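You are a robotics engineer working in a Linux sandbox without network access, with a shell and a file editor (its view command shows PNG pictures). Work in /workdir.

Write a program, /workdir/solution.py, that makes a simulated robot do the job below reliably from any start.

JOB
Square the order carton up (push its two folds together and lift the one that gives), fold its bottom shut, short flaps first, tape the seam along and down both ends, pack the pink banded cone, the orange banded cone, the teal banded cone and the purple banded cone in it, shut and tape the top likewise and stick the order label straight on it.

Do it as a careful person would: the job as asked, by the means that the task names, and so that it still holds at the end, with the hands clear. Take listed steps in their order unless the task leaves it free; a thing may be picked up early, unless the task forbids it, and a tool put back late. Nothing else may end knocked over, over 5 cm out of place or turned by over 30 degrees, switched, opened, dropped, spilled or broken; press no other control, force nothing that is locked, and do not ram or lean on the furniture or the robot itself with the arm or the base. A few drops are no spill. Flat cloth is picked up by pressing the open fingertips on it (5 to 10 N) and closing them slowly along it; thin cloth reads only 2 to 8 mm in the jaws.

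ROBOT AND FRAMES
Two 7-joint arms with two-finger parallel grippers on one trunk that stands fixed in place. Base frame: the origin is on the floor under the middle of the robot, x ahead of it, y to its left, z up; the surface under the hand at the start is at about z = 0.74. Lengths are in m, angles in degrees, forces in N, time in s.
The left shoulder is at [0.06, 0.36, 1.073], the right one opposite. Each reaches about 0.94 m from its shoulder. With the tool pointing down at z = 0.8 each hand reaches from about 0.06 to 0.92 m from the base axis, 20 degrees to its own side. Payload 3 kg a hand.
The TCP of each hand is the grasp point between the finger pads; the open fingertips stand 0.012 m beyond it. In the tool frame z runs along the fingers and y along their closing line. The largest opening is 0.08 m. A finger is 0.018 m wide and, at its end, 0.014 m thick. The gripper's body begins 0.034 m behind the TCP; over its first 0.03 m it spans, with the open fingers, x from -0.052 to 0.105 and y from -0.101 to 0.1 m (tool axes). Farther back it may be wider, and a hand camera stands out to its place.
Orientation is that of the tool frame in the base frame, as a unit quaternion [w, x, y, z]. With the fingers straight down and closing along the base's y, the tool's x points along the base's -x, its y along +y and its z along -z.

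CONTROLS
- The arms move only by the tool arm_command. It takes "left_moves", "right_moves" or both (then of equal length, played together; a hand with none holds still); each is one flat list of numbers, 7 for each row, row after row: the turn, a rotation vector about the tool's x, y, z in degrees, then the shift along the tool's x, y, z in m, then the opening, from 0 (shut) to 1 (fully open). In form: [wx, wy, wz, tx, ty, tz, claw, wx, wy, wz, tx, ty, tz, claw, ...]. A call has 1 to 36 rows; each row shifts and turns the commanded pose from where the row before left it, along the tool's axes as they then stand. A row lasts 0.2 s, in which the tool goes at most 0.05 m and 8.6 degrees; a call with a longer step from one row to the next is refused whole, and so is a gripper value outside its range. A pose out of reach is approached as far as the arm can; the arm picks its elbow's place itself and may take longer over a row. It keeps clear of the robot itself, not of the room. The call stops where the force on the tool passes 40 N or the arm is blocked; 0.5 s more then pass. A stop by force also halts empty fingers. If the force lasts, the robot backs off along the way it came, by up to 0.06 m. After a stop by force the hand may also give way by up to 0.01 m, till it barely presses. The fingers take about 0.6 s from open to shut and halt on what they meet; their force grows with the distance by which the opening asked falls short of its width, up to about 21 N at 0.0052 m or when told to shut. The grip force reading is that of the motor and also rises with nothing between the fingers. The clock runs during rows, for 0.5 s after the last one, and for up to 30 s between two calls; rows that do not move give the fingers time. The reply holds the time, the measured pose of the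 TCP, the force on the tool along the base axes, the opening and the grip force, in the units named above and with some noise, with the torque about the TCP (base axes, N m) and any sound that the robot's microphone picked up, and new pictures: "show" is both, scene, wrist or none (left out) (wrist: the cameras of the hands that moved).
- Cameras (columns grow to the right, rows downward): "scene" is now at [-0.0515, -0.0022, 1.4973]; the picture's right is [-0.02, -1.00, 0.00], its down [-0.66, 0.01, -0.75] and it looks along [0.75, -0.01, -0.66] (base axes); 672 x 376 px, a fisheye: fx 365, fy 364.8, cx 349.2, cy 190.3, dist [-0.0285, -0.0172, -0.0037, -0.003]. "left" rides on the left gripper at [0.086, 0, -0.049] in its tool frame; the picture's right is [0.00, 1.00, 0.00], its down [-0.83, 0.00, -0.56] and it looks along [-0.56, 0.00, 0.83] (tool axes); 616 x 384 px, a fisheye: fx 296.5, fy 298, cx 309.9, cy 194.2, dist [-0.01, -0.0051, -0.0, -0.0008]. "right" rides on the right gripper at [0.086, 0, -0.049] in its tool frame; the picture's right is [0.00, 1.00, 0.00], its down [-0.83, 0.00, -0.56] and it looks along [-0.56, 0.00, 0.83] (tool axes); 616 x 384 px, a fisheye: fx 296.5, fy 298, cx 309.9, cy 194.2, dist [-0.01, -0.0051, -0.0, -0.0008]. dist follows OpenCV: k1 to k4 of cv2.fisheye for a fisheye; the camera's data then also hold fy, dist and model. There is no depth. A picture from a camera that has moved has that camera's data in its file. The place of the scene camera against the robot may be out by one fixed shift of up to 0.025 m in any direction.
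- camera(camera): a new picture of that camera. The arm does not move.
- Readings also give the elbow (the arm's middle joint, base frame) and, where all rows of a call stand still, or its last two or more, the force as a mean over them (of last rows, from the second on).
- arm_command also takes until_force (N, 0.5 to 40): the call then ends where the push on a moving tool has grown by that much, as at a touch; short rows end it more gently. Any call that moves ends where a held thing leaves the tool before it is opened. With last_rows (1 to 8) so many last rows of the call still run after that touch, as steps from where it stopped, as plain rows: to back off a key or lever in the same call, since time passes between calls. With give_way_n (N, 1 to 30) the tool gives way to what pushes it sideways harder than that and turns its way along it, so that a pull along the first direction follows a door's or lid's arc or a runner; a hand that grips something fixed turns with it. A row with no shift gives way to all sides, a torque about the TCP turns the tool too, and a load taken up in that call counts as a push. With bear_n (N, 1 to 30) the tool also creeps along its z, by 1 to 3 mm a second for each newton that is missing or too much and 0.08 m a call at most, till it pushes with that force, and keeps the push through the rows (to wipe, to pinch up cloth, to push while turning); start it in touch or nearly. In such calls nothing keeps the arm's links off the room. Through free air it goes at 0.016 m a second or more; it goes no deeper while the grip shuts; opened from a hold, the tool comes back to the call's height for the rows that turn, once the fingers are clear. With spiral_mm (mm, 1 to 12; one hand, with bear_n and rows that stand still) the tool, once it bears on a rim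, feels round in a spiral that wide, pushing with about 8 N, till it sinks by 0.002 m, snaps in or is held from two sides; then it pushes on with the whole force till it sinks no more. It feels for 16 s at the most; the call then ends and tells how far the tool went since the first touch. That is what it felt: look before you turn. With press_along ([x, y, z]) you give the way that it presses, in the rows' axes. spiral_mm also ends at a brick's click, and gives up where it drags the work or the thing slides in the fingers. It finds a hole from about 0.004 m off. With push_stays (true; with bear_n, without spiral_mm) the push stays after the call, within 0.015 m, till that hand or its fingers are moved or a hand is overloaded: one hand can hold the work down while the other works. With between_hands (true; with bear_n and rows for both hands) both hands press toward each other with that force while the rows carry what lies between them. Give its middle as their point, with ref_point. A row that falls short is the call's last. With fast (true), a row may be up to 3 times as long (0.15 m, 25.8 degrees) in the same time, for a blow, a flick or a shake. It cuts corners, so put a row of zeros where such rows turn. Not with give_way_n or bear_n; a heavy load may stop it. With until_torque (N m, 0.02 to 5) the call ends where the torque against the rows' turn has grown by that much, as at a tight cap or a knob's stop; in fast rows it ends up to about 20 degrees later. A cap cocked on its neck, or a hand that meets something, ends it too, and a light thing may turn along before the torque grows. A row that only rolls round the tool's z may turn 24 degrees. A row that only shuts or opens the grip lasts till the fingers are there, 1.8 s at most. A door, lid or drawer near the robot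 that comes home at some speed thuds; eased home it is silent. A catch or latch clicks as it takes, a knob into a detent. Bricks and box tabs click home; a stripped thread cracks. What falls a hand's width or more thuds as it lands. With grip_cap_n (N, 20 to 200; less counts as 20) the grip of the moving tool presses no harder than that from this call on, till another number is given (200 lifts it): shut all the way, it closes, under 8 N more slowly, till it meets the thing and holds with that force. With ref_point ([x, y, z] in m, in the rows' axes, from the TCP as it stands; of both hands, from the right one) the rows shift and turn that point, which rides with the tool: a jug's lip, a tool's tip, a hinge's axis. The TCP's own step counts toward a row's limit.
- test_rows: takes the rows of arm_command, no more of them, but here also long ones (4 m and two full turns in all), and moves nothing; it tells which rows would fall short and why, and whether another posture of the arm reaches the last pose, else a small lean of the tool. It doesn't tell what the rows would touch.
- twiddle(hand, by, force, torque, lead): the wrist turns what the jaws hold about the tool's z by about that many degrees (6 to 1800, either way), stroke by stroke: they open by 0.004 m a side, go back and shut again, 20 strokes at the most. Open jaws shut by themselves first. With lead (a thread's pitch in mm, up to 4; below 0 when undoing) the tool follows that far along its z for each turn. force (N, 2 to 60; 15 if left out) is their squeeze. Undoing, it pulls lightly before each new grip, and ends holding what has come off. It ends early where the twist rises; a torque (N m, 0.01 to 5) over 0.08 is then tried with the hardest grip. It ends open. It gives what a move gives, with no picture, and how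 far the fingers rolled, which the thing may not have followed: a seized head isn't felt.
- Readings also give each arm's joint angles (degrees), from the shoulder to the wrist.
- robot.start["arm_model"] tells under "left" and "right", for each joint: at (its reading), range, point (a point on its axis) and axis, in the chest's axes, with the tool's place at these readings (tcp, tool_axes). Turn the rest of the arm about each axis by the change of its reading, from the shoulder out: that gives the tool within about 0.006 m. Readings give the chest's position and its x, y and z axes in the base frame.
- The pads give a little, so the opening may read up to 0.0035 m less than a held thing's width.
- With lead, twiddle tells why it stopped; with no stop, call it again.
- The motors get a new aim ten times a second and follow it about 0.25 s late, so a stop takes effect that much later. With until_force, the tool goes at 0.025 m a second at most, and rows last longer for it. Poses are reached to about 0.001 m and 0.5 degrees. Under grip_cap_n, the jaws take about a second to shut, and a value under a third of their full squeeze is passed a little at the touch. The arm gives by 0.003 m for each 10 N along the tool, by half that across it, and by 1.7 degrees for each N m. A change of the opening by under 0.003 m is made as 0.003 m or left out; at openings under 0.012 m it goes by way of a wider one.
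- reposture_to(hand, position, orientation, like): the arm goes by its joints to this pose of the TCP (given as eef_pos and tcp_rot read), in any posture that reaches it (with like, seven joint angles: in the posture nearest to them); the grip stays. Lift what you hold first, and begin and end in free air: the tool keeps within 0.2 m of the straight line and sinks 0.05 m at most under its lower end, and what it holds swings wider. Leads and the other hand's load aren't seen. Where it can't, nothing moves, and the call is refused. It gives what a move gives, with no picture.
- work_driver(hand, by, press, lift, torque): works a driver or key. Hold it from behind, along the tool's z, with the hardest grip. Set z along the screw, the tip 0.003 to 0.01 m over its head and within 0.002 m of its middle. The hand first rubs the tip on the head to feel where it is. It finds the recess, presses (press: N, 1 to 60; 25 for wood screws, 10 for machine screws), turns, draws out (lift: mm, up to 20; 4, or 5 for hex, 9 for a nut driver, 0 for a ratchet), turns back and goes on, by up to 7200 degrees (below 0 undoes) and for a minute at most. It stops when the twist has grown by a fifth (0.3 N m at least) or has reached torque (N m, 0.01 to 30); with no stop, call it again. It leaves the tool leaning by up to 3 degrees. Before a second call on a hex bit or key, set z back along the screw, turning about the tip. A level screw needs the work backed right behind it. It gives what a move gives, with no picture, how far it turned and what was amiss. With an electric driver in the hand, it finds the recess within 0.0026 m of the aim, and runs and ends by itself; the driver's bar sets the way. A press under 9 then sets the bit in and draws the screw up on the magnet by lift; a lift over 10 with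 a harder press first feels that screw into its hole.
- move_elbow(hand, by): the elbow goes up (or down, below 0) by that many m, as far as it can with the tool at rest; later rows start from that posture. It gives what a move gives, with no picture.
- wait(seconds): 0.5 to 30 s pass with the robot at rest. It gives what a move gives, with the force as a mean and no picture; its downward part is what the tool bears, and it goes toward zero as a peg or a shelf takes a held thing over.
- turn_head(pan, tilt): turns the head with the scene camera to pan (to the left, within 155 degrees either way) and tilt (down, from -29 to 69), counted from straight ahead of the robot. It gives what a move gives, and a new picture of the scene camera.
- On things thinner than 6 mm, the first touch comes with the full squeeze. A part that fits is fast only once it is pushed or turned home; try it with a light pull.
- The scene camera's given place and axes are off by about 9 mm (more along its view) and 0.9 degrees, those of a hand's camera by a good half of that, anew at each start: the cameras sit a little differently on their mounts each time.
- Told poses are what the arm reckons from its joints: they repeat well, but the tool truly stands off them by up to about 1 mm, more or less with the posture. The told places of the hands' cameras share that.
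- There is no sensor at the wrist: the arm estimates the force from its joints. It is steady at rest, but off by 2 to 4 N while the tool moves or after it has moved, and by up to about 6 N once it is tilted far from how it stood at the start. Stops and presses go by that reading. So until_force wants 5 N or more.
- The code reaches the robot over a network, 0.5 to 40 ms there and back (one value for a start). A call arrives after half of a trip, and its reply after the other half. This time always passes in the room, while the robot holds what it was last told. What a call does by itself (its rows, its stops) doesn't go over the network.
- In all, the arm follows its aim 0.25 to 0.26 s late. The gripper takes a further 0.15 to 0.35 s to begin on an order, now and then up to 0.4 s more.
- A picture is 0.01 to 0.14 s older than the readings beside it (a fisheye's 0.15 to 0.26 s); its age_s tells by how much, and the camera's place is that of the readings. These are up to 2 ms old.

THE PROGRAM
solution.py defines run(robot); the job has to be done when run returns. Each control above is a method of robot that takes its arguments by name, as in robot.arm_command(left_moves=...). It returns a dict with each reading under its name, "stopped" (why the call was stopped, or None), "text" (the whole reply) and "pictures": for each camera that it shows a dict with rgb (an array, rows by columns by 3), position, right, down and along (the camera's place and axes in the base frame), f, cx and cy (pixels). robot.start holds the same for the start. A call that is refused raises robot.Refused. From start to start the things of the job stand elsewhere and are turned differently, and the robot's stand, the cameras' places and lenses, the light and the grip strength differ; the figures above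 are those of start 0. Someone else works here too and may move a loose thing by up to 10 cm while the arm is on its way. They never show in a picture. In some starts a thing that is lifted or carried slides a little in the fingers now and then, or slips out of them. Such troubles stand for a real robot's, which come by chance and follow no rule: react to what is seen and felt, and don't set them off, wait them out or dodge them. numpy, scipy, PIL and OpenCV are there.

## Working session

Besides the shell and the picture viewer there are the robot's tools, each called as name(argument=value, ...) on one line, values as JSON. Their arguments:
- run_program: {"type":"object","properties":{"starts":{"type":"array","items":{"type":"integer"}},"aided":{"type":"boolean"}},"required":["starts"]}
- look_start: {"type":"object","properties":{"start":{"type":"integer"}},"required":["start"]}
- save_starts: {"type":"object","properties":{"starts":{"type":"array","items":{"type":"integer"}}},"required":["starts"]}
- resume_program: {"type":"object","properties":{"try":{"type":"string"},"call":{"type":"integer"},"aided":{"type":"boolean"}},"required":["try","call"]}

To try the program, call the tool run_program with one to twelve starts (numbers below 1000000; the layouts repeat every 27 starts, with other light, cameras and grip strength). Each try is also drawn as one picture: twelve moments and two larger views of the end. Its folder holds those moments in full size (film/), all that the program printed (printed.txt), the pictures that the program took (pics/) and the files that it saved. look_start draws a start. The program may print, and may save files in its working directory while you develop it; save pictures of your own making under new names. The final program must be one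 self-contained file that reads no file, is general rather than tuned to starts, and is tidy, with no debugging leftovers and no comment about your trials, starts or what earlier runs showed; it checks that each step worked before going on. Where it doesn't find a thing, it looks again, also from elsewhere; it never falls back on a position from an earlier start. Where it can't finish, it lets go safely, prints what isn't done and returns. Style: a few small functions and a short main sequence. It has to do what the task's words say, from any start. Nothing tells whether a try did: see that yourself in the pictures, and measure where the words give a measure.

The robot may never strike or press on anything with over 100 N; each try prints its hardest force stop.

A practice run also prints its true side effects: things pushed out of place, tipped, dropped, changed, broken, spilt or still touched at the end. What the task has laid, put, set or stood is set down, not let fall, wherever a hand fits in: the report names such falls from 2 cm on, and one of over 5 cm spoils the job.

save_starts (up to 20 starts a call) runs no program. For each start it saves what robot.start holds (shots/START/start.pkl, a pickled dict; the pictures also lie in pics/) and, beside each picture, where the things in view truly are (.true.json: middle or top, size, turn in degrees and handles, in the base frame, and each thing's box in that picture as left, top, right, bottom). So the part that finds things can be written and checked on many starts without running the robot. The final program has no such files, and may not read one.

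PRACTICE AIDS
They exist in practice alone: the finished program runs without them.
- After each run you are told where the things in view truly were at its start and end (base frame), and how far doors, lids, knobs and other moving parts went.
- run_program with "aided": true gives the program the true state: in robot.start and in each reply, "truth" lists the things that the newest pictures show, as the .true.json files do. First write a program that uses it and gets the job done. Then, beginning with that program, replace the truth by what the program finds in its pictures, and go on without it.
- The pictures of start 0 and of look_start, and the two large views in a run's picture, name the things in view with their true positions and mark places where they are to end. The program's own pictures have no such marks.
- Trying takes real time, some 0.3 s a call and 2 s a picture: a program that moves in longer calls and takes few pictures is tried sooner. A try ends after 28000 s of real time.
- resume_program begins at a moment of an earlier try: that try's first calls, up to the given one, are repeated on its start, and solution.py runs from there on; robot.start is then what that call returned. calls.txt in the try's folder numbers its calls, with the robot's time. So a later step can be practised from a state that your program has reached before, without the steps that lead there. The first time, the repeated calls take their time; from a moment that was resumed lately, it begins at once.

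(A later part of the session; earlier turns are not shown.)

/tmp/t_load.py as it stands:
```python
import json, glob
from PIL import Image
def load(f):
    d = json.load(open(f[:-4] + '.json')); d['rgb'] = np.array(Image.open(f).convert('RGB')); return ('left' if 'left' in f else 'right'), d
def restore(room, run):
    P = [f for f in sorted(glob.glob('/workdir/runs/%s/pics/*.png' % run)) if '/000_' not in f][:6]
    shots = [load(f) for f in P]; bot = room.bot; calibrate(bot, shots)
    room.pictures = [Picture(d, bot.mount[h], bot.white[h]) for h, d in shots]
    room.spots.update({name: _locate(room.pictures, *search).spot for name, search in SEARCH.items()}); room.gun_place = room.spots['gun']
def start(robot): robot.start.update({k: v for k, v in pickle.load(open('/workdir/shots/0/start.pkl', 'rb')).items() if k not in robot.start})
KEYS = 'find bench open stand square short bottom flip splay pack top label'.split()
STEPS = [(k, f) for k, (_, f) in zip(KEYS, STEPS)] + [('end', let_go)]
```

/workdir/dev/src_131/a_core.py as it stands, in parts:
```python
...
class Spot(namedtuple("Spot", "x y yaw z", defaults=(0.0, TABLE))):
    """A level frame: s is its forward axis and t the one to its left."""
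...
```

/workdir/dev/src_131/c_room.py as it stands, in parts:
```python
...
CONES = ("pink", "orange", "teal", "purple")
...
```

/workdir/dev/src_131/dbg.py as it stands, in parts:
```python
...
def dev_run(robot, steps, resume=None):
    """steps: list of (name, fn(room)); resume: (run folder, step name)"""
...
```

View /workdir/runs/131_start5013/film.png

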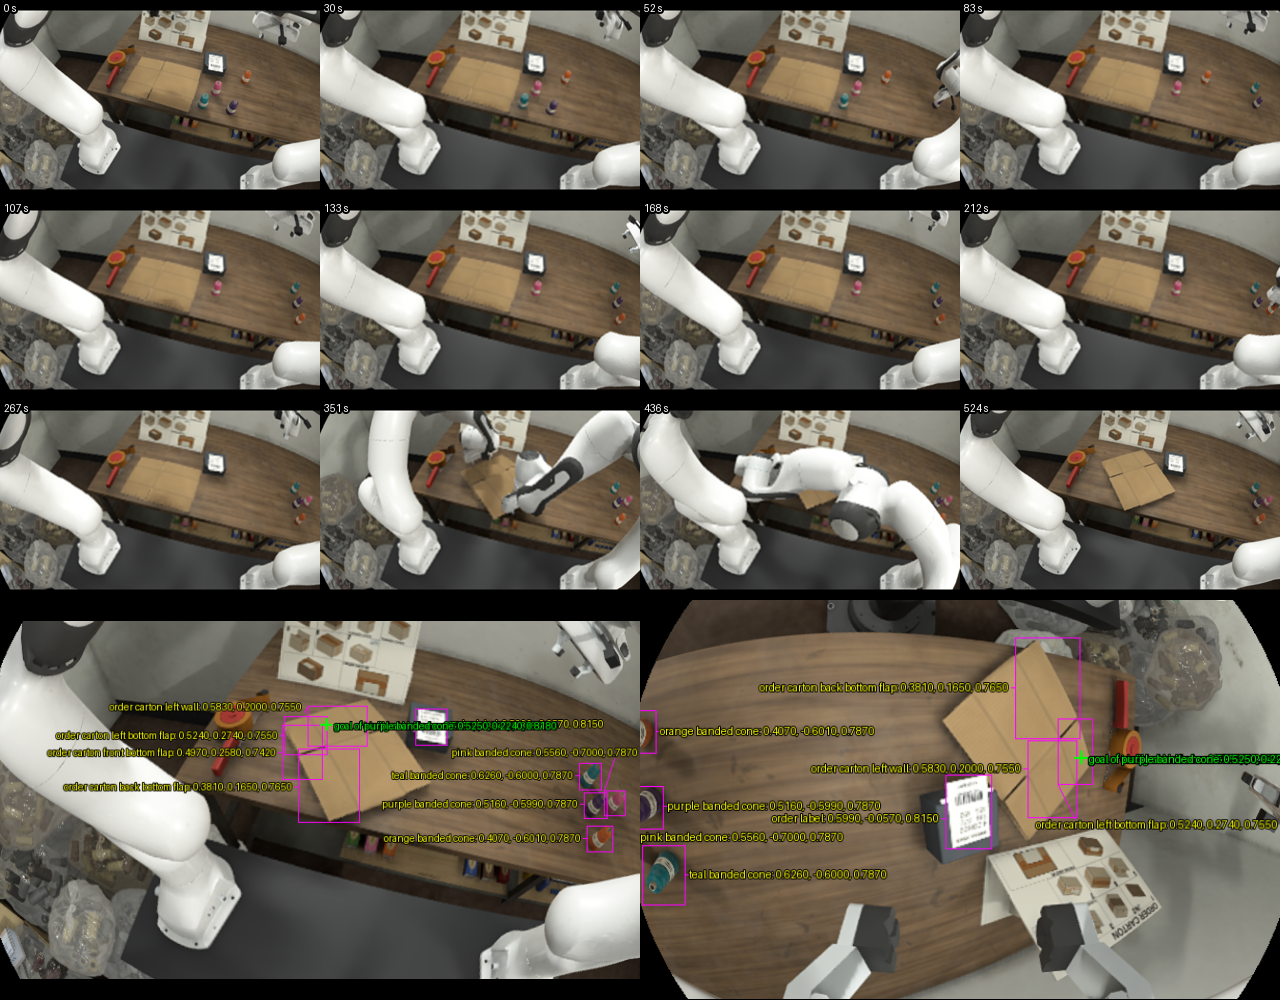

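View /workdir/runs/131_start5018/film.png

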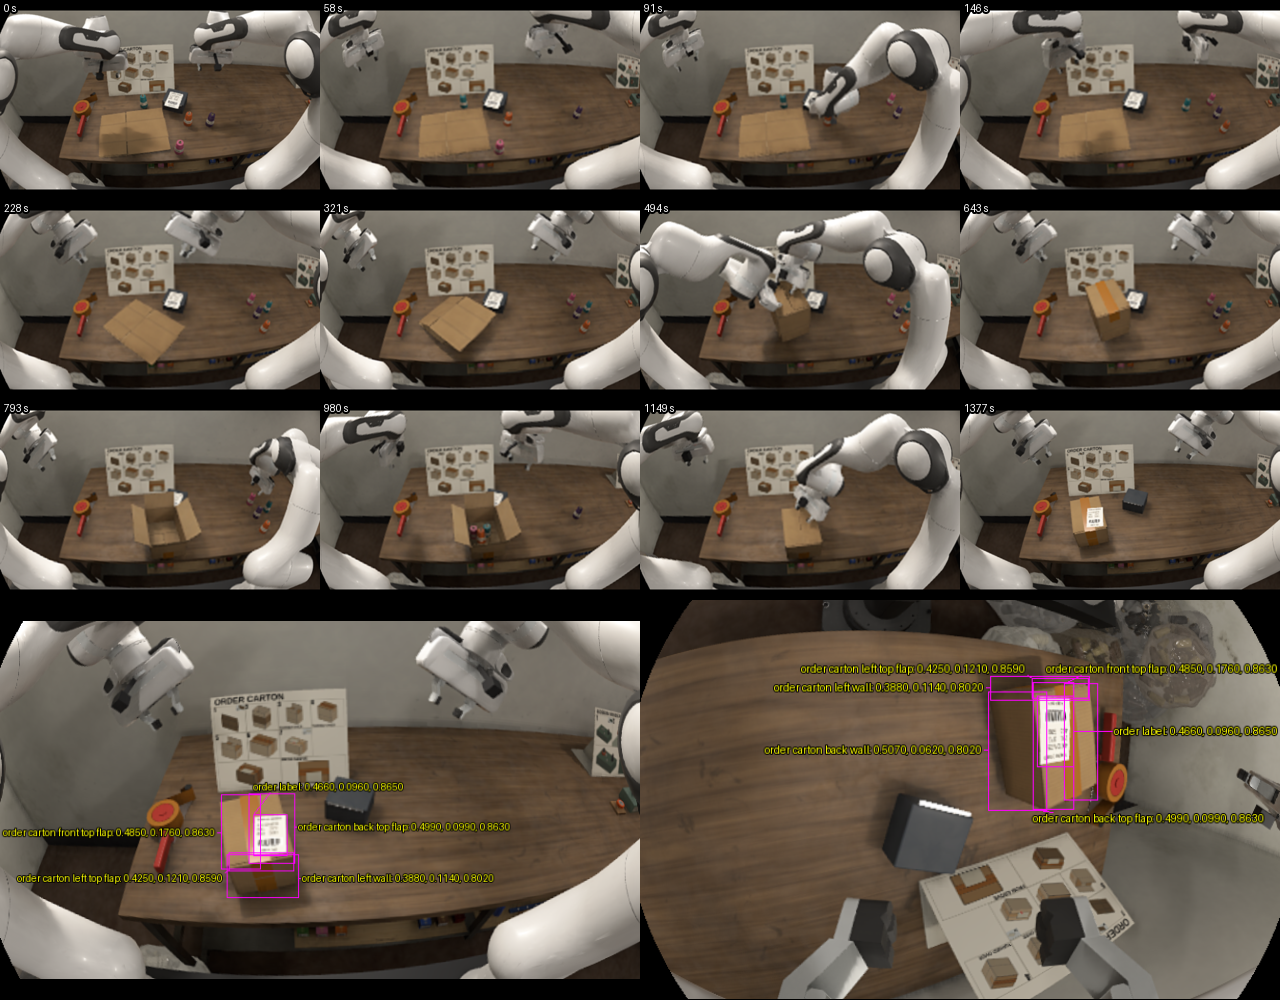

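```bash
cd /workdir; cat runs/131_start5018/printed.txt; tail -62 runs/131_start5018/calls.txt | awk '{printf "%s:%s:%s ", $1,$2,substr($4,1,3)}'; echo; ls runs/131_start5018/pics/*.png | tail -10 | xargs -n1 basename | tr '\n' ' '; echo; awk '$1>125' runs/131_start5013/calls.txt | awk '{printf "%s:%s:%s ", $1,$2,substr($4,1,3)}'; echo;  ls runs/131_start5013/pics/*.png | tail -24 | xargs -n1 basename | tr '\n' ' '
```

```text
757:1273.7:arm 758:1274.7:wai 759:1274.7:cam 760:1275.8:wai 761:1275.8:cam 762:1279.0:arm 763:1282.2:rep 764:1285.3:rep 765:1287.2:arm 766:1288.9:arm 767:1290.8:arm 768:1293.3:arm 769:1294.8:arm 770:1298.9:arm 771:1301.1:rep 772:1303.4:rep 773:1304.9:arm 774:1305.9:wai 775:1305.9:cam 776:1306.9:wai 777:1306.9:cam 778:1309.5:arm 779:1312.3:rep 780:1314.0:arm 781:1314.7:arm 782:1315.7:wai 783:1315.7:cam 784:1316.9:arm 785:1318.4:arm 786:1319.7:arm 787:1322.6:arm 788:1326.2:arm 789:1327.2:wai 790:1327.2:cam 791:1330.2:arm 792:1333.7:arm 793:1335.9:arm 794:1339.8:rep 795:1341.2:arm 796:1342.7:arm 797:1344.5:arm 798:1345.2:arm 799:1346.0:arm 800:1347.8:arm 801:1351.3:arm 802:1353.0:arm 803:1355.1:arm 804:1355.8:arm 805:1356.5:arm 806:1358.6:arm 807:1359.3:arm 808:1360.0:arm 809:1363.4:arm 810:1366.8:rep 811:1370.2:rep 812:1371.7:arm 813:1372.7:wai 814:1372.7:cam 815:1373.7:wai 816:1373.7:cam 817:1375.0:arm 818:1376.7:arm 
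808_left.png 814_left.png 821_left.png 823_right.png 837_left.png 839_right.png 845_right.png 852_right.png 877_left.png 879_right.png 
126:190.5:arm 127:191.6:wai 128:191.6:cam 129:192.6:arm 130:193.6:wai 131:193.6:cam 132:197.5:arm 133:201.2:rep 134:203.3:arm 135:204.2:arm 136:205.3:wai 137:205.3:cam 138:208.6:arm 139:210.3:arm 140:211.4:arm 141:212.3:arm 142:213.3:arm 143:216.1:arm 144:217.0:arm 145:218.1:arm 146:219.3:arm 147:223.2:arm 148:224.8:rep 149:227.3:arm 150:228.3:arm 151:229.3:wai 152:229.3:cam 153:232.6:arm 154:234.5:arm 155:235.6:arm 156:239.2:arm 157:240.1:arm 158:242.6:arm 159:243.5:arm 160:244.6:arm 161:245.8:arm 162:249.3:arm 163:251.8:rep 164:253.2:rep 165:255.2:arm 166:256.2:wai 167:256.2:cam 168:257.3:wai 169:257.3:cam 170:262.3:arm 171:264.7:rep 172:267.0:rep 173:270.3:arm 174:272.4:arm 175:273.1:arm 176:273.9:arm 177:274.6:arm 178:279.4:arm 179:283.1:arm 180:286.6:rep 181:288.3:rep 182:289.9:arm 183:290.9:wai 184:290.9:cam 185:292.0:wai 186:292.0:cam 187:296.6:arm 188:299.9:rep 189:302.2:rep 190:304.9:arm 191:306.4:arm 192:307.1:arm 193:307.9:arm 194:308.6:arm 195:309.4:arm 196:311.9:arm 197:316.4:arm 198:319.8:rep 199:321.3:rep 200:323.6:arm 201:324.7:wai 202:324.7:cam 203:325.7:wai 204:325.8:cam 205:329.1:arm 206:333.4:rep 207:335.7:rep 208:338.4:arm 209:339.8:arm 210:341.9:arm 211:343.0:arm 212:344.2:arm 213:345.1:arm 214:345.9:arm 215:351.2:arm 216:357.5:arm 217:359.1:arm 218:362.6:arm 219:366.1:rep 220:367.6:rep 221:369.1:arm 222:370.2:wai 223:370.2:cam 224:371.3:wai 225:371.3:cam 226:374.3:arm 227:377.8:rep 228:380.1:rep 229:383.2:arm 230:384.7:arm 231:386.9:arm 232:388.8:arm 233:389.7:arm 234:390.4:arm 235:391.2:arm 236:395.7:arm 237:403.5:arm 238:406.6:arm 239:408.2:arm 240:411.7:arm 241:415.3:rep 242:416.7:rep 243:418.3:arm 244:419.3:wai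 245:419.3:cam 246:420.4:wai 247:420.4:cam 248:424.0:arm 249:426.8:rep 250:429.9:arm 251:430.9:arm 252:431.7:arm 253:436.3:arm 254:438.0:arm 255:440.5:arm 256:442.0:arm 257:444.0:arm 258:447.5:arm 259:448.3:rep 260:451.0:rep 261:453.5:arm 262:454.5:wai 263:454.6:cam 264:455.6:wai 265:455.6:cam 266:459.2:arm 267:462.8:rep 268:465.9:arm 269:466.6:arm 270:467.4:arm 271:472.3:arm 272:473.6:arm 273:474.9:arm 274:477.3:arm 275:480.8:arm 276:481.6:rep 277:484.4:rep 278:485.9:arm 279:487.0:wai 280:487.0:cam 281:488.1:wai 282:488.1:cam 283:491.4:arm 284:495.2:rep 285:498.3:arm 286:499.1:arm 287:500.1:arm 288:504.7:arm 289:505.6:arm 290:509.0:arm 291:512.5:arm 292:513.3:rep 293:516.1:rep 294:517.6:arm 295:518.6:wai 296:518.7:cam 297:519.7:wai 298:519.8:cam 299:521.4:arm 300:523.9:arm 
141_left.png 143_right.png 147_left.png 149_right.png 155_right.png 158_right.png 165_right.png 182_right.png 199_left.png 201_right.png 218_left.png 220_right.png 238_left.png 240_right.png 262_left.png 264_right.png 286_left.png 288_right.png 305_left.png 307_right.png 323_left.png 326_right.png 341_left.png 343_right.png 
```

```bash
cd /workdir && cat > /tmp/t_a.py <<'E'
def prep13(room):
    restore(room, '131_start5013')
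    room.spots.update(pink=Spot(0.556, -0.7), orange=Spot(0.407, -0.601), teal=Spot(0.626, -0.6), purple=Spot(0.516, -0.6))
def prep18(room):
    restore(room, '131_start5018')
    for c in CONES: del room.spots[c]
    room.spots['carton'] = Spot(0.45, 0.08, 5)
def run(robot):
    start(robot)
    if robot.start['clock'] < 600: dev_run(robot, [('prep', prep13)] + STEPS[2:5])
    else: dev_run(robot, [('prep', prep18)] + STEPS[-2:])
E
./mk.sh src/[a-z]_*.py src/dbg.py /tmp/t_load.py /tmp/t_a.py; sed -n 740,757p runs/131_start5018/calls.txt | tr '\n' ';'; P=runs/131_start5018/pics; python3 mont.py /tmp/m.png 3 0.75 $P/837_left.png $P/839_right.png $P/845_right.png $P/852_right.png $P/877_left.png $P/879_right.png;  P=runs/131_start5013/pics; python3 mont.py /tmp/n.png 3 0.75 $P/238_left.png $P/262_left.png $P/286_left.png $P/288_right.png $P/305_left.png $P/323_left.png
```

```text
740 1245.3 s wait;741 1245.3 s camera;742 1248.4 s arm_command;743 1250.2 s reposture_to;744 1253.1 s arm_command;745 1254.2 s arm_command;746 1255.2 s wait;747 1255.2 s camera;748 1259.7 s arm_command;749 1261.6 s reposture_to;750 1263.4 s arm_command;751 1264.5 s arm_command;752 1265.5 s wait;753 1265.5 s camera;754 1268.7 s arm_command;755 1270.9 s reposture_to;756 1271.7 s reposture_to;757 1273.7 s arm_command;
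```

View /tmp/m.png

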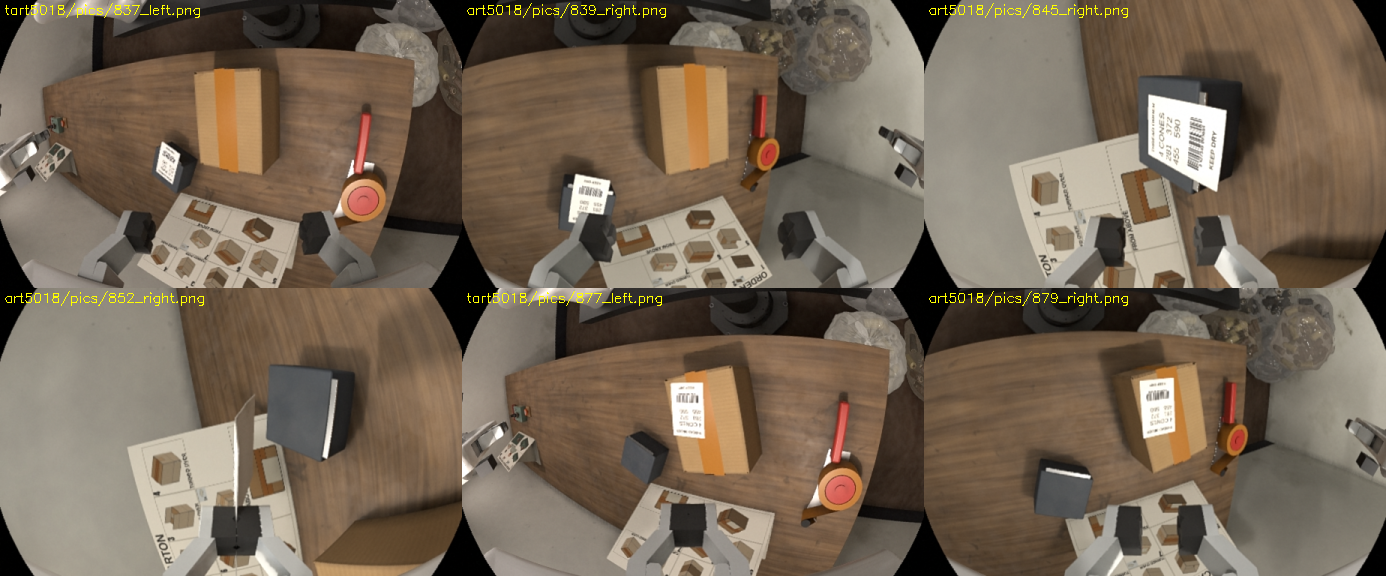

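View /tmp/n.png

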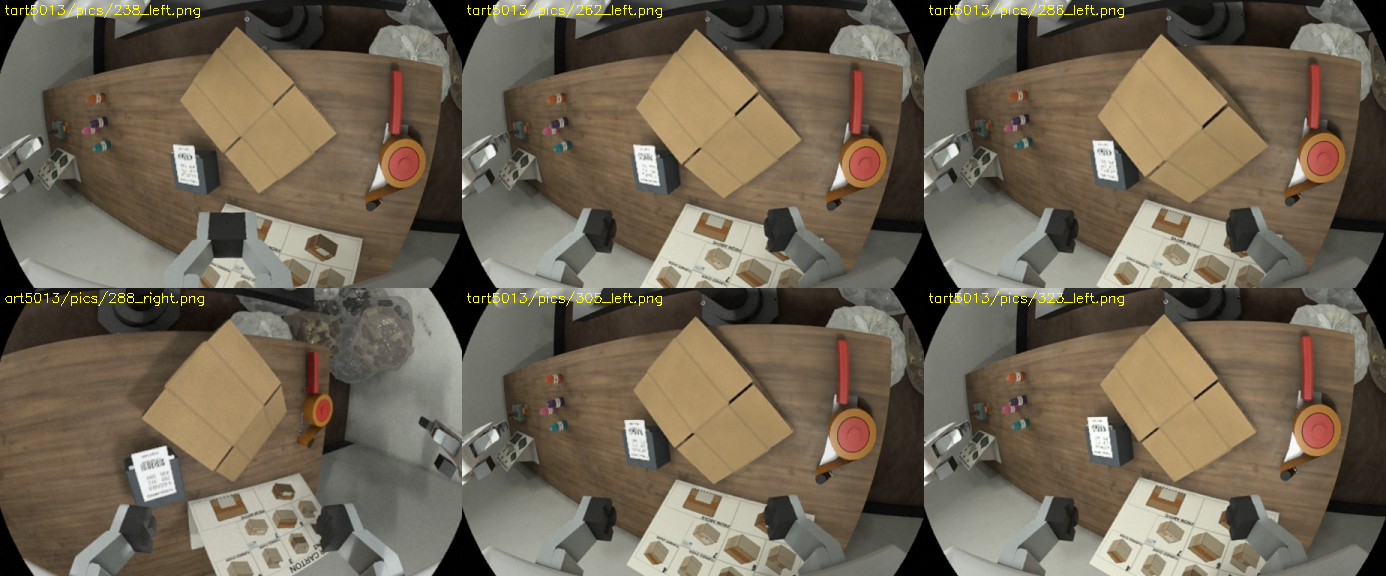

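resume_program(try="131_start5013", call=247, aided=true)

```text
start 5013: the program ran to its end; ended at 646 s after 119 calls; force stops 1, the hardest at 40 N; side effects: none; picture: runs/132_start5013/film.png
truly, at the start (base frame, m): pink banded cone middle [0.455, -0.083, 0.787], turned 139.0 degrees; order carton inside top [0.402, 0.271, 0.818], turned -93.0 degrees; orange banded cone middle [0.583, -0.242, 0.787], turned -137.0 degrees; teal banded cone middle [0.364, -0.031, 0.787], turned -119.0 degrees; purple banded cone middle [0.369, -0.171, 0.787], turned 125.0 degrees; order label middle [0.599, -0.057, 0.815], turned -85.0 degrees; order carton left top flap middle [0.554, 0.293, 0.748], turned to 0.0 degrees (shut 90.0, open 0.0); order carton front top flap middle [0.556, 0.262, 0.742], turned to 0.0 degrees (shut 90.0, open 0.0); order carton back top flap middle [0.547, 0.113, 0.751], turned to 0.0 degrees (shut 90.0, open 0.0); order carton left wall middle [0.459, 0.298, 0.748], turned to 2.0 degrees (shut 90.0, open 0.0); order carton back wall middle [0.448, 0.119, 0.751], turned to 178.0 degrees (shut 90.0, open 0.0); order carton right top flap middle [0.541, 0.083, 0.744], turned to -0.0 degrees (shut 90.0, open 0.0); order carton right wall middle [0.446, 0.088, 0.744], turned to 2.0 degrees (shut 90.0, open 0.0); order carton left bottom flap middle [0.364, 0.304, 0.748], turned to 0.0 degrees (shut 90.0, open 0.0); order carton front bottom flap middle [0.358, 0.274, 0.742], turned to 0.0 degrees (shut 90.0, open 0.0); order carton back bottom flap middle [0.349, 0.124, 0.751], turned to 0.0 degrees (shut 90.0, open 0.0)
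truly, at the end (base frame, m): pink banded cone middle [0.556, -0.7, 0.787], turned 140.0 degrees; order carton inside top [0.511, 0.202, 0.818], turned -141.0 degrees; orange banded cone middle [0.407, -0.601, 0.787], turned -143.0 degrees; teal banded cone middle [0.626, -0.6, 0.787], turned -118.0 degrees; purple banded cone middle [0.516, -0.599, 0.787], turned 125.0 degrees; order label middle [0.599, -0.057, 0.815], turned -85.0 degrees; order carton back top flap middle [0.494, -0.009, 0.774], turned to 0.1 degrees (shut 90.0, open 0.0); order carton left bottom flap middle [0.511, 0.254, 0.76], turned to 0.0 degrees (shut 90.0, open 0.0); order carton back wall middle [0.431, 0.067, 0.774], turned to 169.0 degrees (shut 90.0, open 0.0); label feeder middle [0.625, -0.055, 0.777], turned -85.0 degrees; order carton front bottom flap middle [0.484, 0.237, 0.742], turned to 0.1 degrees (shut 90.0, open 0.0)
truly, parts that move: order carton left top flap turns from 90 (shut) to 0 (open) degrees: 0 at the start, 0 to 0 on the way, 0 at the end; order carton front top flap turns from 90 (shut) to 0 (open) degrees: 0 at the start, 0 to 0.5 on the way, 0.5 at the end; order carton back top flap turns from 90 (shut) to 0 (open) degrees: 0 at the start, 0 to 0.1 on the way, 0.1 at the end; order carton left wall turns from 90 (shut) to 0 (open) degrees: 2 at the start, 2 to 88.9 on the way, 11 at the end; order carton back wall turns from 90 (shut) to 0 (open) degrees: 178 at the start, 91.1 to 178 on the way, 169 at the end; order carton right top flap turns from 90 (shut) to 0 (open) degrees: -0 at the start, -0 to -0 on the way, 0 at the end; order carton right wall turns from 90 (shut) to 0 (open) degrees: 2 at the start, 2 to 82.7 on the way, 19.8 at the end;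 order carton left bottom flap turns from 90 (shut) to 0 (open) degrees: 0 at the start, 0 to 0 on the way, 0 at the end
FAILED stand Failed('the opened carton could not be stood up')
```

resume_program(try="131_start5018", call=769, aided=true)

```text
start 5018: the program ran to its end; ended at 1388 s after 50 calls; force stops 1, the hardest at 40 N; side effects: none; picture: runs/133_start5018/film.png
truly, at the start (base frame, m): pink banded cone middle [0.34, -0.103, 0.787], turned -3.0 degrees; order carton inside top [0.404, 0.194, 0.818], turned -84.0 degrees; orange banded cone middle [0.503, -0.168, 0.787], turned 64.0 degrees; teal banded cone middle [0.644, 0.068, 0.787], turned 112.0 degrees; purple banded cone middle [0.49, -0.287, 0.787], turned -40.0 degrees; order label middle [0.618, -0.103, 0.815], turned -112.0 degrees; order carton left top flap middle [0.549, 0.24, 0.748], turned to 0.0 degrees (shut 90.0, open 0.0); order carton front top flap middle [0.556, 0.211, 0.742], turned to 0.0 degrees (shut 90.0, open 0.0); label feeder middle [0.642, -0.113, 0.777], turned -112.0 degrees; order carton left wall middle [0.455, 0.23, 0.748], turned to 2.0 degrees (shut 90.0, open 0.0); order carton back top flap middle [0.573, 0.062, 0.751], turned to 0.0 degrees (shut 90.0, open 0.0); order carton back wall middle [0.474, 0.051, 0.751], turned to 178.0 degrees (shut 90.0, open 0.0); order carton right top flap middle [0.572, 0.032, 0.744], turned to -0.0 degrees (shut 90.0, open 0.0); red tape gun middle [0.577, 0.434, 0.769], turned 0.0 degrees; order carton left bottom flap middle [0.361, 0.22, 0.748], turned to 0.0 degrees (shut 90.0, open 0.0); order carton right wall middle [0.478, 0.021, 0.744], turned to 2.0 degrees (shut 90.0,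 open 0.0)
truly, at the end (base frame, m): order carton middle [0.477, 0.212, 0.802], turned 13.0 degrees; order label middle [0.466, 0.096, 0.865], turned -88.0 degrees; order carton front top flap middle [0.485, 0.174, 0.863], turned to 90.2 degrees (shut 90.0, open 0.0); order carton right top flap middle [0.559, 0.152, 0.859], turned to 90.0 degrees (shut 90.0, open 0.0); order carton back top flap middle [0.499, 0.098, 0.863], turned to 90.3 degrees (shut 90.0, open 0.0); order carton left top flap middle [0.425, 0.12, 0.859], turned to 90.0 degrees (shut 90.0, open 0.0); order carton left wall middle [0.388, 0.113, 0.802], turned to 91.2 degrees (shut 90.0, open 0.0); order carton back wall middle [0.507, 0.061, 0.802], turned to 88.8 degrees (shut 90.0, open 0.0)
truly, parts that move: order carton left top flap turns from 90 (shut) to 0 (open) degrees: 0 at the start, -24.3 to 90.6 on the way, 90 at the end; order carton front top flap turns from 90 (shut) to 0 (open) degrees: 0 at the start, -48.6 to 90.4 on the way, 90.2 at the end; order carton left wall turns from 90 (shut) to 0 (open) degrees: 2 at the start, 2 to 135 on the way, 91.2 at the end; order carton back top flap turns from 90 (shut) to 0 (open) degrees: 0 at the start, -48.8 to 90.4 on the way, 90.3 at the end; order carton back wall turns from 90 (shut) to 0 (open) degrees: 178 at the start, 45 to 178 on the way, 88.8 at the end; order carton right top flap turns from 90 (shut) to 0 (open) degrees: -0 at the start, -25.4 to 90.6 on the way, 90 at the end; order carton left bottom flap turns from 90 (shut) to 0 (open) degrees: 0 at the start, 0 to 98.7 on the way, 89.7 at the end; order carton right wall turns from 90 (shut) to 0 (open) degrees: 2 at the start, 2 to 135 on the way, 91.2 at the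 end
```

```bash
cd /workdir; ls runs | tail -5; grep -vE "survey" runs/132_start5013/log.txt | cut -c1-190 | head -120
```

```text
131_start5017
131_start5018
131_start5019
132_start5013
133_start5018
===== prep after call 0
===== open after call 0
  fit slide_flat/look [1, 2] card 500,126,-43.1 a90 c0.91 s0.33 guess 453,192,-3.1 true 453,186,45.4 bw=151 rw=29
  plan open_out/slide_flat 455,101,-44.4 cost 0.96 here 4.79
[13 453] open_out/slide_flat | l 601,235,766 e0,0,0 a0 F0,1,-2 o0 | r 399,18,765 e0,0,-1 a0 F0,2,0 o0 
[14 454] slide_flat/press | l 602,235,763 e0,1,0 a0 F2,1,0 o0 
[15 454] slide_flat/press | l 602,235,762 e0,0,2 a0 F1,2,5 o0 
[16 455] slide_flat/press | r 399,19,766 e0,1,3 a0 F-2,0,7 o0 
[17 456] slide_flat/press | r 399,19,765 e0,1,3 a0 F-2,0,10 o0 
[18 460] open_out/slide_flat | l 559,208,763 e0,1,3 a0 F-2,4,5 o0 | r 351,-4,765 e-1,1,3 a0 F-3,6,8 o0 
  fit slide_flat/look [3, 4] card 453,126,-44.3 a90 c1.00 s0.58 guess 455,101,-44.4 true 452,127,45.4 
  plan open_out/slide_flat 455,101,-44.4 cost 0.91 here 2.42
[31 486] open_out/slide_flat | l 557,232,766 e0,0,0 a0 F0,-2,0 o0 | r 350,20,765 e0,0,-1 a0 F1,2,0 o0 
[32 487] slide_flat/press | l 557,232,763 e0,0,0 a0 F-1,0,0 o0 
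[33 488] slide_flat/press | l 557,233,762 e0,0,2 a0 F-1,1,5 o0 
[34 488] slide_flat/press | l 557,233,762 e0,0,3 a0 F-2,1,7 o0 
[35 489] slide_flat/press | r 349,20,766 e0,0,3 a0 F-3,-1,11 o0 
[36 492] open_out/slide_flat | l 559,208,762 e1,0,3 a0 F-1,4,6 o0 | r 350,-3,766 e-1,2,3 a0 F-5,4,10 o0 
AGAIN the flat carton could not be slid into the open
  fit slide_flat/look [5, 6] card 454,102,-45.1 a90 c1.00 s0.59 guess 455,101,-44.4 true 452,104,45.0 
  plan open_out/slide_flat 454,102,-44.4 cost 0.86 here 1.03
[49 516] open_out | l 598,245,762 e1,0,1 a0 F2,-1,0 o80 | r 312,-39,768 e0,0,0 a0 F-1,2,0 o80 
[50 518] open_out | l 598,246,753 e0,0,0 a0 F1,0,1 o80 | r 312,-39,761 e0,0,0 a0 F0,2,0 o80 
[51 519] open_out | l 591,239,753 e0,1,0 a0 F1,2,-2 o80 | r 318,-32,760 e0,0,0 a0 F-1,2,0 o80 
[52 520] open_out/press | l 588,237,755 e5,6,2 a1 F12,12,-2 o80 | r 321,-29,758 e-4,-4,-2 a1 F-12,-9,2 o80 
[53 521] open_out/press | l 588,238,756 e8,9,4 a1 F18,17,-2 o80 | r 321,-30,756 e-7,-8,-4 a1 F-18,-16,3 o80 
[54 522] open_out/press | l 588,238,757 e9,10,4 a1 F20,19,-2 o80 | r 321,-29,756 e-9,-8,-5 a1 F-19,-18,2 o80 
[55 527] open_out | l 588,237,755 e5,5,2 a1 F11,11,-2 o80 | r 325,-25,798 e-4,-4,-1 a1 F-10,-8,2 o80 
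[57 537] open_out | l 607,256,767 e0,1,-1 a0 F3,1,-3 o80 | r 415,64,894 e-1,0,0 a0 F-3,0,0 o80 
[57 537] open_out | l 607,256,767 e0,1,-1 a0 F3,1,-3 o80 | r 415,64,894 e-1,0,0 a0 F-3,0,0 o80 
[58 540] open_out | r 349,-1,870 e-1,0,0 a0 F0,2,-1 o80 
[59 542] open_out | l 621,269,787 e0,0,-1 a0 F0,1,-1 o80 | r 335,-15,889 e-1,0,-1 a0 F0,3,-1 o80 
  fit open_out/look [7, 8] card 475,125,-45.3 a34 c1.00 s0.65 guess 454,102,-45.1 true 462,156,44.6 bw=146 lw=34 rw=34
===== stand after call 67
  plan stand_up 412,-82,5.1 cost 0.60 here 222.64
  plan stand_up 488,100,-17.6 cost 0.46 here 4.93
  SHORT swing_up/fly right  row 10 (row 10: the arm would meet the other arm; short by 0.017 m and 0.0 degrees)
  SHORT swing_up/fly right  row 1 (row 1: the arm would meet the other arm; short by 0.017 m and 0.0 degrees)
[71 563] swing_up/fly | r 376,230,934 e5,-13,10 a0 F-1,2,0 o47 !q68,67,16,39,-52,120,36 
[71 563] swing_up/fly | r 376,230,934 e5,-13,10 a0 F-1,2,0 o47 !q68,67,16,39,-52,120,36 
  SHORT stand_up/swing_up right  row 1 (row 1: the arm would meet the other arm; short by 0.017 m and 0.0 degrees)
[73 568] stand_up/swing_up | r 390,206,837 e0,0,0 a0 F-2,2,2 o47 
[73 568] stand_up/swing_up | r 390,206,837 e0,0,0 a0 F-2,2,2 o47 
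[74 570] stand_up/swing_up | r 390,206,837 e0,0,0 a0 F-2,2,1 o0 
  SHORT stand_up/swing_up right  row 3 (row 3: the arm is stretched; short by 0.009 m and 0.0 degrees)
  SHORT stand_up/swing_up right  row 2 (row 2: the arm would meet the other arm; short by 0.022 m and 0.0 degrees)
[76 574] stand_up/swing_up | r 371,239,902 e0,-4,-22 a0 F-1,1,0 o48 !q73,78,8,24,-47,121,32 
[76 574] stand_up/swing_up | r 371,239,902 e0,-4,-22 a0 F-1,1,0 o48 !q73,78,8,24,-47,121,32 
  SHORT fly/clear right  row 1 (row 1: the arm would meet the other arm; short by 0.009 m and 0.0 degrees)
[77 575] fly/clear | l 500,450,1180 e0,180,1 a0 F0,0,1 o80 !q-8,-4,-13,106,19,104,-24 | r 371,239,903 e-129,509,-277 a0 F0,2,1 o48 !q71,78,14,24,-53,122,32 STOP stopped in row 1 (left hand):
  fit stand_up/look [9, 10] card 478,126,-47.9 a20 c1.00 s0.66 guess 475,125,-45.3 true 440,174,42.2 bw=160 lw=20 rw=20
AGAIN the opened carton could not be stood up
  SHORT swing_up/fly right  row 11 (row 11: the arm is stretched; short by 0.008 m and 0.0 degrees)
  SHORT swing_up/fly right  row 1 (row 1: the arm is stretched; short by 0.007 m and 0.0 degrees)
  SHORT stand_up/swing_up right  row 1 (row 1: the arm is stretched; short by 0.006 m and 0.0 degrees)
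[90 598] stand_up/swing_up | r 384,199,805 e0,0,1 a0 F-1,2,1 o48 
[90 598] stand_up/swing_up | r 384,199,805 e0,0,1 a0 F-1,2,1 o48 
[91 599] stand_up/swing_up | r 384,199,804 e0,0,0 a0 F0,1,-1 o0 
  SHORT stand_up/swing_up right  row 3 (row 3: the arm is stretched; short by 0.015 m and 0.0 degrees)
  SHORT stand_up/swing_up right  row 2 (row 2: the arm is stretched; short by 0.024 m and 0.0 degrees)
[93 602] stand_up/swing_up | r 368,231,869 e0,-6,-23 a0 F0,1,1 o49 !q72,79,11,25,-47,120,36 
[93 602] stand_up/swing_up | r 368,231,869 e0,-6,-23 a0 F0,1,1 o49 !q72,79,11,25,-47,120,36 
  SHORT fly/clear right  row 2 (row 2: the arm would meet the other arm; short by 0.033 m and 0.0 degrees)
  SHORT fly/clear right  row 1 (row 1: joint 4 at its end (1 is at the shoulder); short by 0.033 m and 0.0 degrees)
[95 604] fly/clear | l 500,436,1179 e0,166,-1 a0 F1,2,-1 o80 !q-6,-5,-13,107,19,103,-23 | r 371,221,929 e-129,491,-251 a0 F-1,2,0 o49 !q73,86,22,6,-64,130,26 
[95 604] fly/clear | l 500,436,1179 e0,166,-1 a0 F1,2,-1 o80 !q-6,-5,-13,107,19,103,-23 | r 371,221,929 e-129,491,-251 a0 F-1,2,0 o49 !q73,86,22,6,-64,130,26 
  fit stand_up/look [11, 12] card 484,119,-50.4 a14 c1.00 s0.66 guess 478,126,-47.9 true 484,119,39.7 bw=167
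AGAIN the opened carton could not be stood up
  SHORT swing_up/fly right  row 11 (row 11: the arm is stretched; short by 0.012 m and 0.0 degrees)
  SHORT swing_up/fly right  row 1 (row 1: the arm is stretched; short by 0.011 m and 0.0 degrees)
  SHORT stand_up/swing_up right  row 1 (row 1: the arm is stretched; short by 0.011 m and 0.0 degrees)
[108 630] stand_up/swing_up | r 389,197,799 e-1,4,11 a0 F0,3,2 o49 STOP stopped in row 3 (right hand): the force on the tool changed by as muc
[108 630] stand_up/swing_up | r 389,197,799 e-1,4,11 a0 F0,3,2 o49 STOP stopped in row 3 (right hand): the force on the tool changed by as muc
  SHORT stand_up/swing_up right  row 3 (row 3: the arm is stretched; short by 0.022 m and 0.0 degrees)
  SHORT stand_up/swing_up right  row 1 (row 1: the arm is stretched; short by 0.01 m and 0.0 degrees)
[110 632] stand_up/swing_up | r 378,218,831 e3,-13,-45 a0 F-1,2,0 o49 !q77,82,-16,28,-21,115,35 
[110 632] stand_up/swing_up | r 378,218,831 e3,-13,-45 a0 F-1,2,0 o49 !q77,82,-16,28,-21,115,35 
  SHORT fly/clear right  row 5 (row 5: the arm would meet the other arm; short by 0.032 m and 0.0 degrees)
  fit stand_up/look [13, 14] card 490,114,-51.0 a12 c1.00 s0.66 guess 484,119,-50.4 true 470,137,38.9 bw=169
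 File "solution.py", line 1825, in dev_run
    try: fn(room)
         ~~^^^^^^
  File "solution.py", line 1228, in stand_up
    for _ in attempts("the opened carton could not be stood up"):
             ~~~~~~~~^^^^^^^^^^^^^^^^^^^^^^^^^^^^^^^^^^^^^^^^^^^
  File "solution.py", line 1809, in attempts
    for k in _attempts(what, count):
             ~~~~~~~~~^^^^^^^^^^^^^
  File "solution.py", line 1049, in attempts
    raise Failed(what)
<run_path>.Failed: the opened carton could not be stood up
```

```bash
cd /workdir; grep -vE "survey" runs/133_start5018/log.txt | cut -c1-190 | head -120
```

```text
===== prep after call 0
===== label after call 0
  fit bring/look [1, 2] card 461,135,2.3 a3 c1.00 s0.53 guess 450,80,5.0 true 462,134,3.4 btf=90 bw=89 ftf=90 ltf=90 lw=91 rtf=90 rw=91
  plan stick_label/bring 461,135,2.3 cost 0.03 here 0.03
  swing right [ 71. -14.  30. 170. 160. 143.  86.] got [-47. -74.  70. 130.  25.  52. -49.] 
[12 1324] take_label/approach | r 514,-62,922 e0,0,0 a0 F0,-1,3 o32 
  fit take_label/approach [3] white slate 619,-102,-21.8 a0 c1.00 s0.85 guess 620,-102,-20.8
[15 1326] stick_label/take_label | r 523,-64,822 e0,0,0 a0 F1,0,2 o32 
[16 1327] stick_label/take_label | r 569,-82,822 e0,0,0 a0 F-2,0,1 o32 
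[17 1328] stick_label/take_label | r 570,-81,831 e0,1,9 a2 F0,-2,21 o2 
[18 1331] stick_label/take_label | r 541,-70,873 e0,1,1 a0 F1,0,0 o0 
[19 1335] stick_label/take_label | r 523,-64,1012 e0,0,0 a0 F0,-1,-1 o0 
  MOVED stick_label/take_label pink banded cone [475. 182. 793.  -0.   7.] [498. 186. 793.   0.   7.]
  MOVED stick_label/take_label orange banded cone [448. 151. 793.   0.   7.] [477. 151. 793.   0.   7.]
  MOVED stick_label/take_label teal banded cone [480. 118. 793.   0.   9.] [513. 123. 793.   0.   9.]
  MOVED stick_label/take_label purple banded cone [453.  86. 792.  -0.   6.] [493.  88. 792.  -0.   6.]
  MOVED stick_label/take_label order label [ 618. -103.  815. -112.    0.] [ 562.  -81.  972. -112.   47.]
[22 1339] stick_label | r 443,96,959 e0,-1,0 a0 F0,0,3 o0 
[23 1342] stick_label | r 420,95,896 e0,-1,1 a0 F1,-2,3 o0 
[27 1352] stick_label/hold_label | l 505,105,902 e-1,0,1 a0 F0,0,-3 o0 
[28 1354] hold_label/dab | l 506,105,882 e0,0,0 a0 F-2,-2,-2 o0 
[29 1354] dab/press | l 506,104,881 e0,0,3 a0 F-5,0,6 o0 
[30 1355] dab/press | l 506,104,881 e0,0,4 a0 F-5,1,7 o0 
[31 1356] dab/press | l 506,104,881 e0,0,5 a0 F-6,1,9 o0 
[32 1357] stick_label | r 420,95,895 e0,-1,0 a0 F-1,0,3 o16 
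[33 1361] stick_label | r 364,92,925 e1,-1,0 a0 F2,0,1 o16 
[34 1363] stick_label | r 372,-107,976 e1,-1,1 a0 F1,0,2 o16 
[35 1365] stick_label/dab | l 465,103,882 e-1,0,0 a0 F-2,1,-3 o0 
[36 1366] dab/press | l 465,103,881 e-1,0,3 a0 F-4,1,3 o0 
[37 1367] dab/press | l 465,103,881 e-1,0,5 a0 F-6,1,9 o0 
[38 1369] stick_label/dab | l 425,102,882 e-1,1,0 a0 F0,-1,-4 o0 
[39 1369] dab/press | l 425,102,881 e0,1,3 a0 F-4,1,2 o0 
[40 1370] dab/press | l 425,102,880 e0,1,4 a0 F-5,1,7 o0 
  MOVED stick_label/look order label [ 562.  -81.  972. -112.   47.] [466.  96. 865. -88.   0.]
  fit stick_label/look [5, 6] white 466,95,1.9 a90 c1.00 s0.78 guess 463,98,2.3
===== end after call 48
[49 1386] let_go | l 451,283,1187 e0,0,1 a0 F-2,-1,-5 o48 | r 450,-87,1187 e-1,0,0 a0 F4,-2,2 o48 
```

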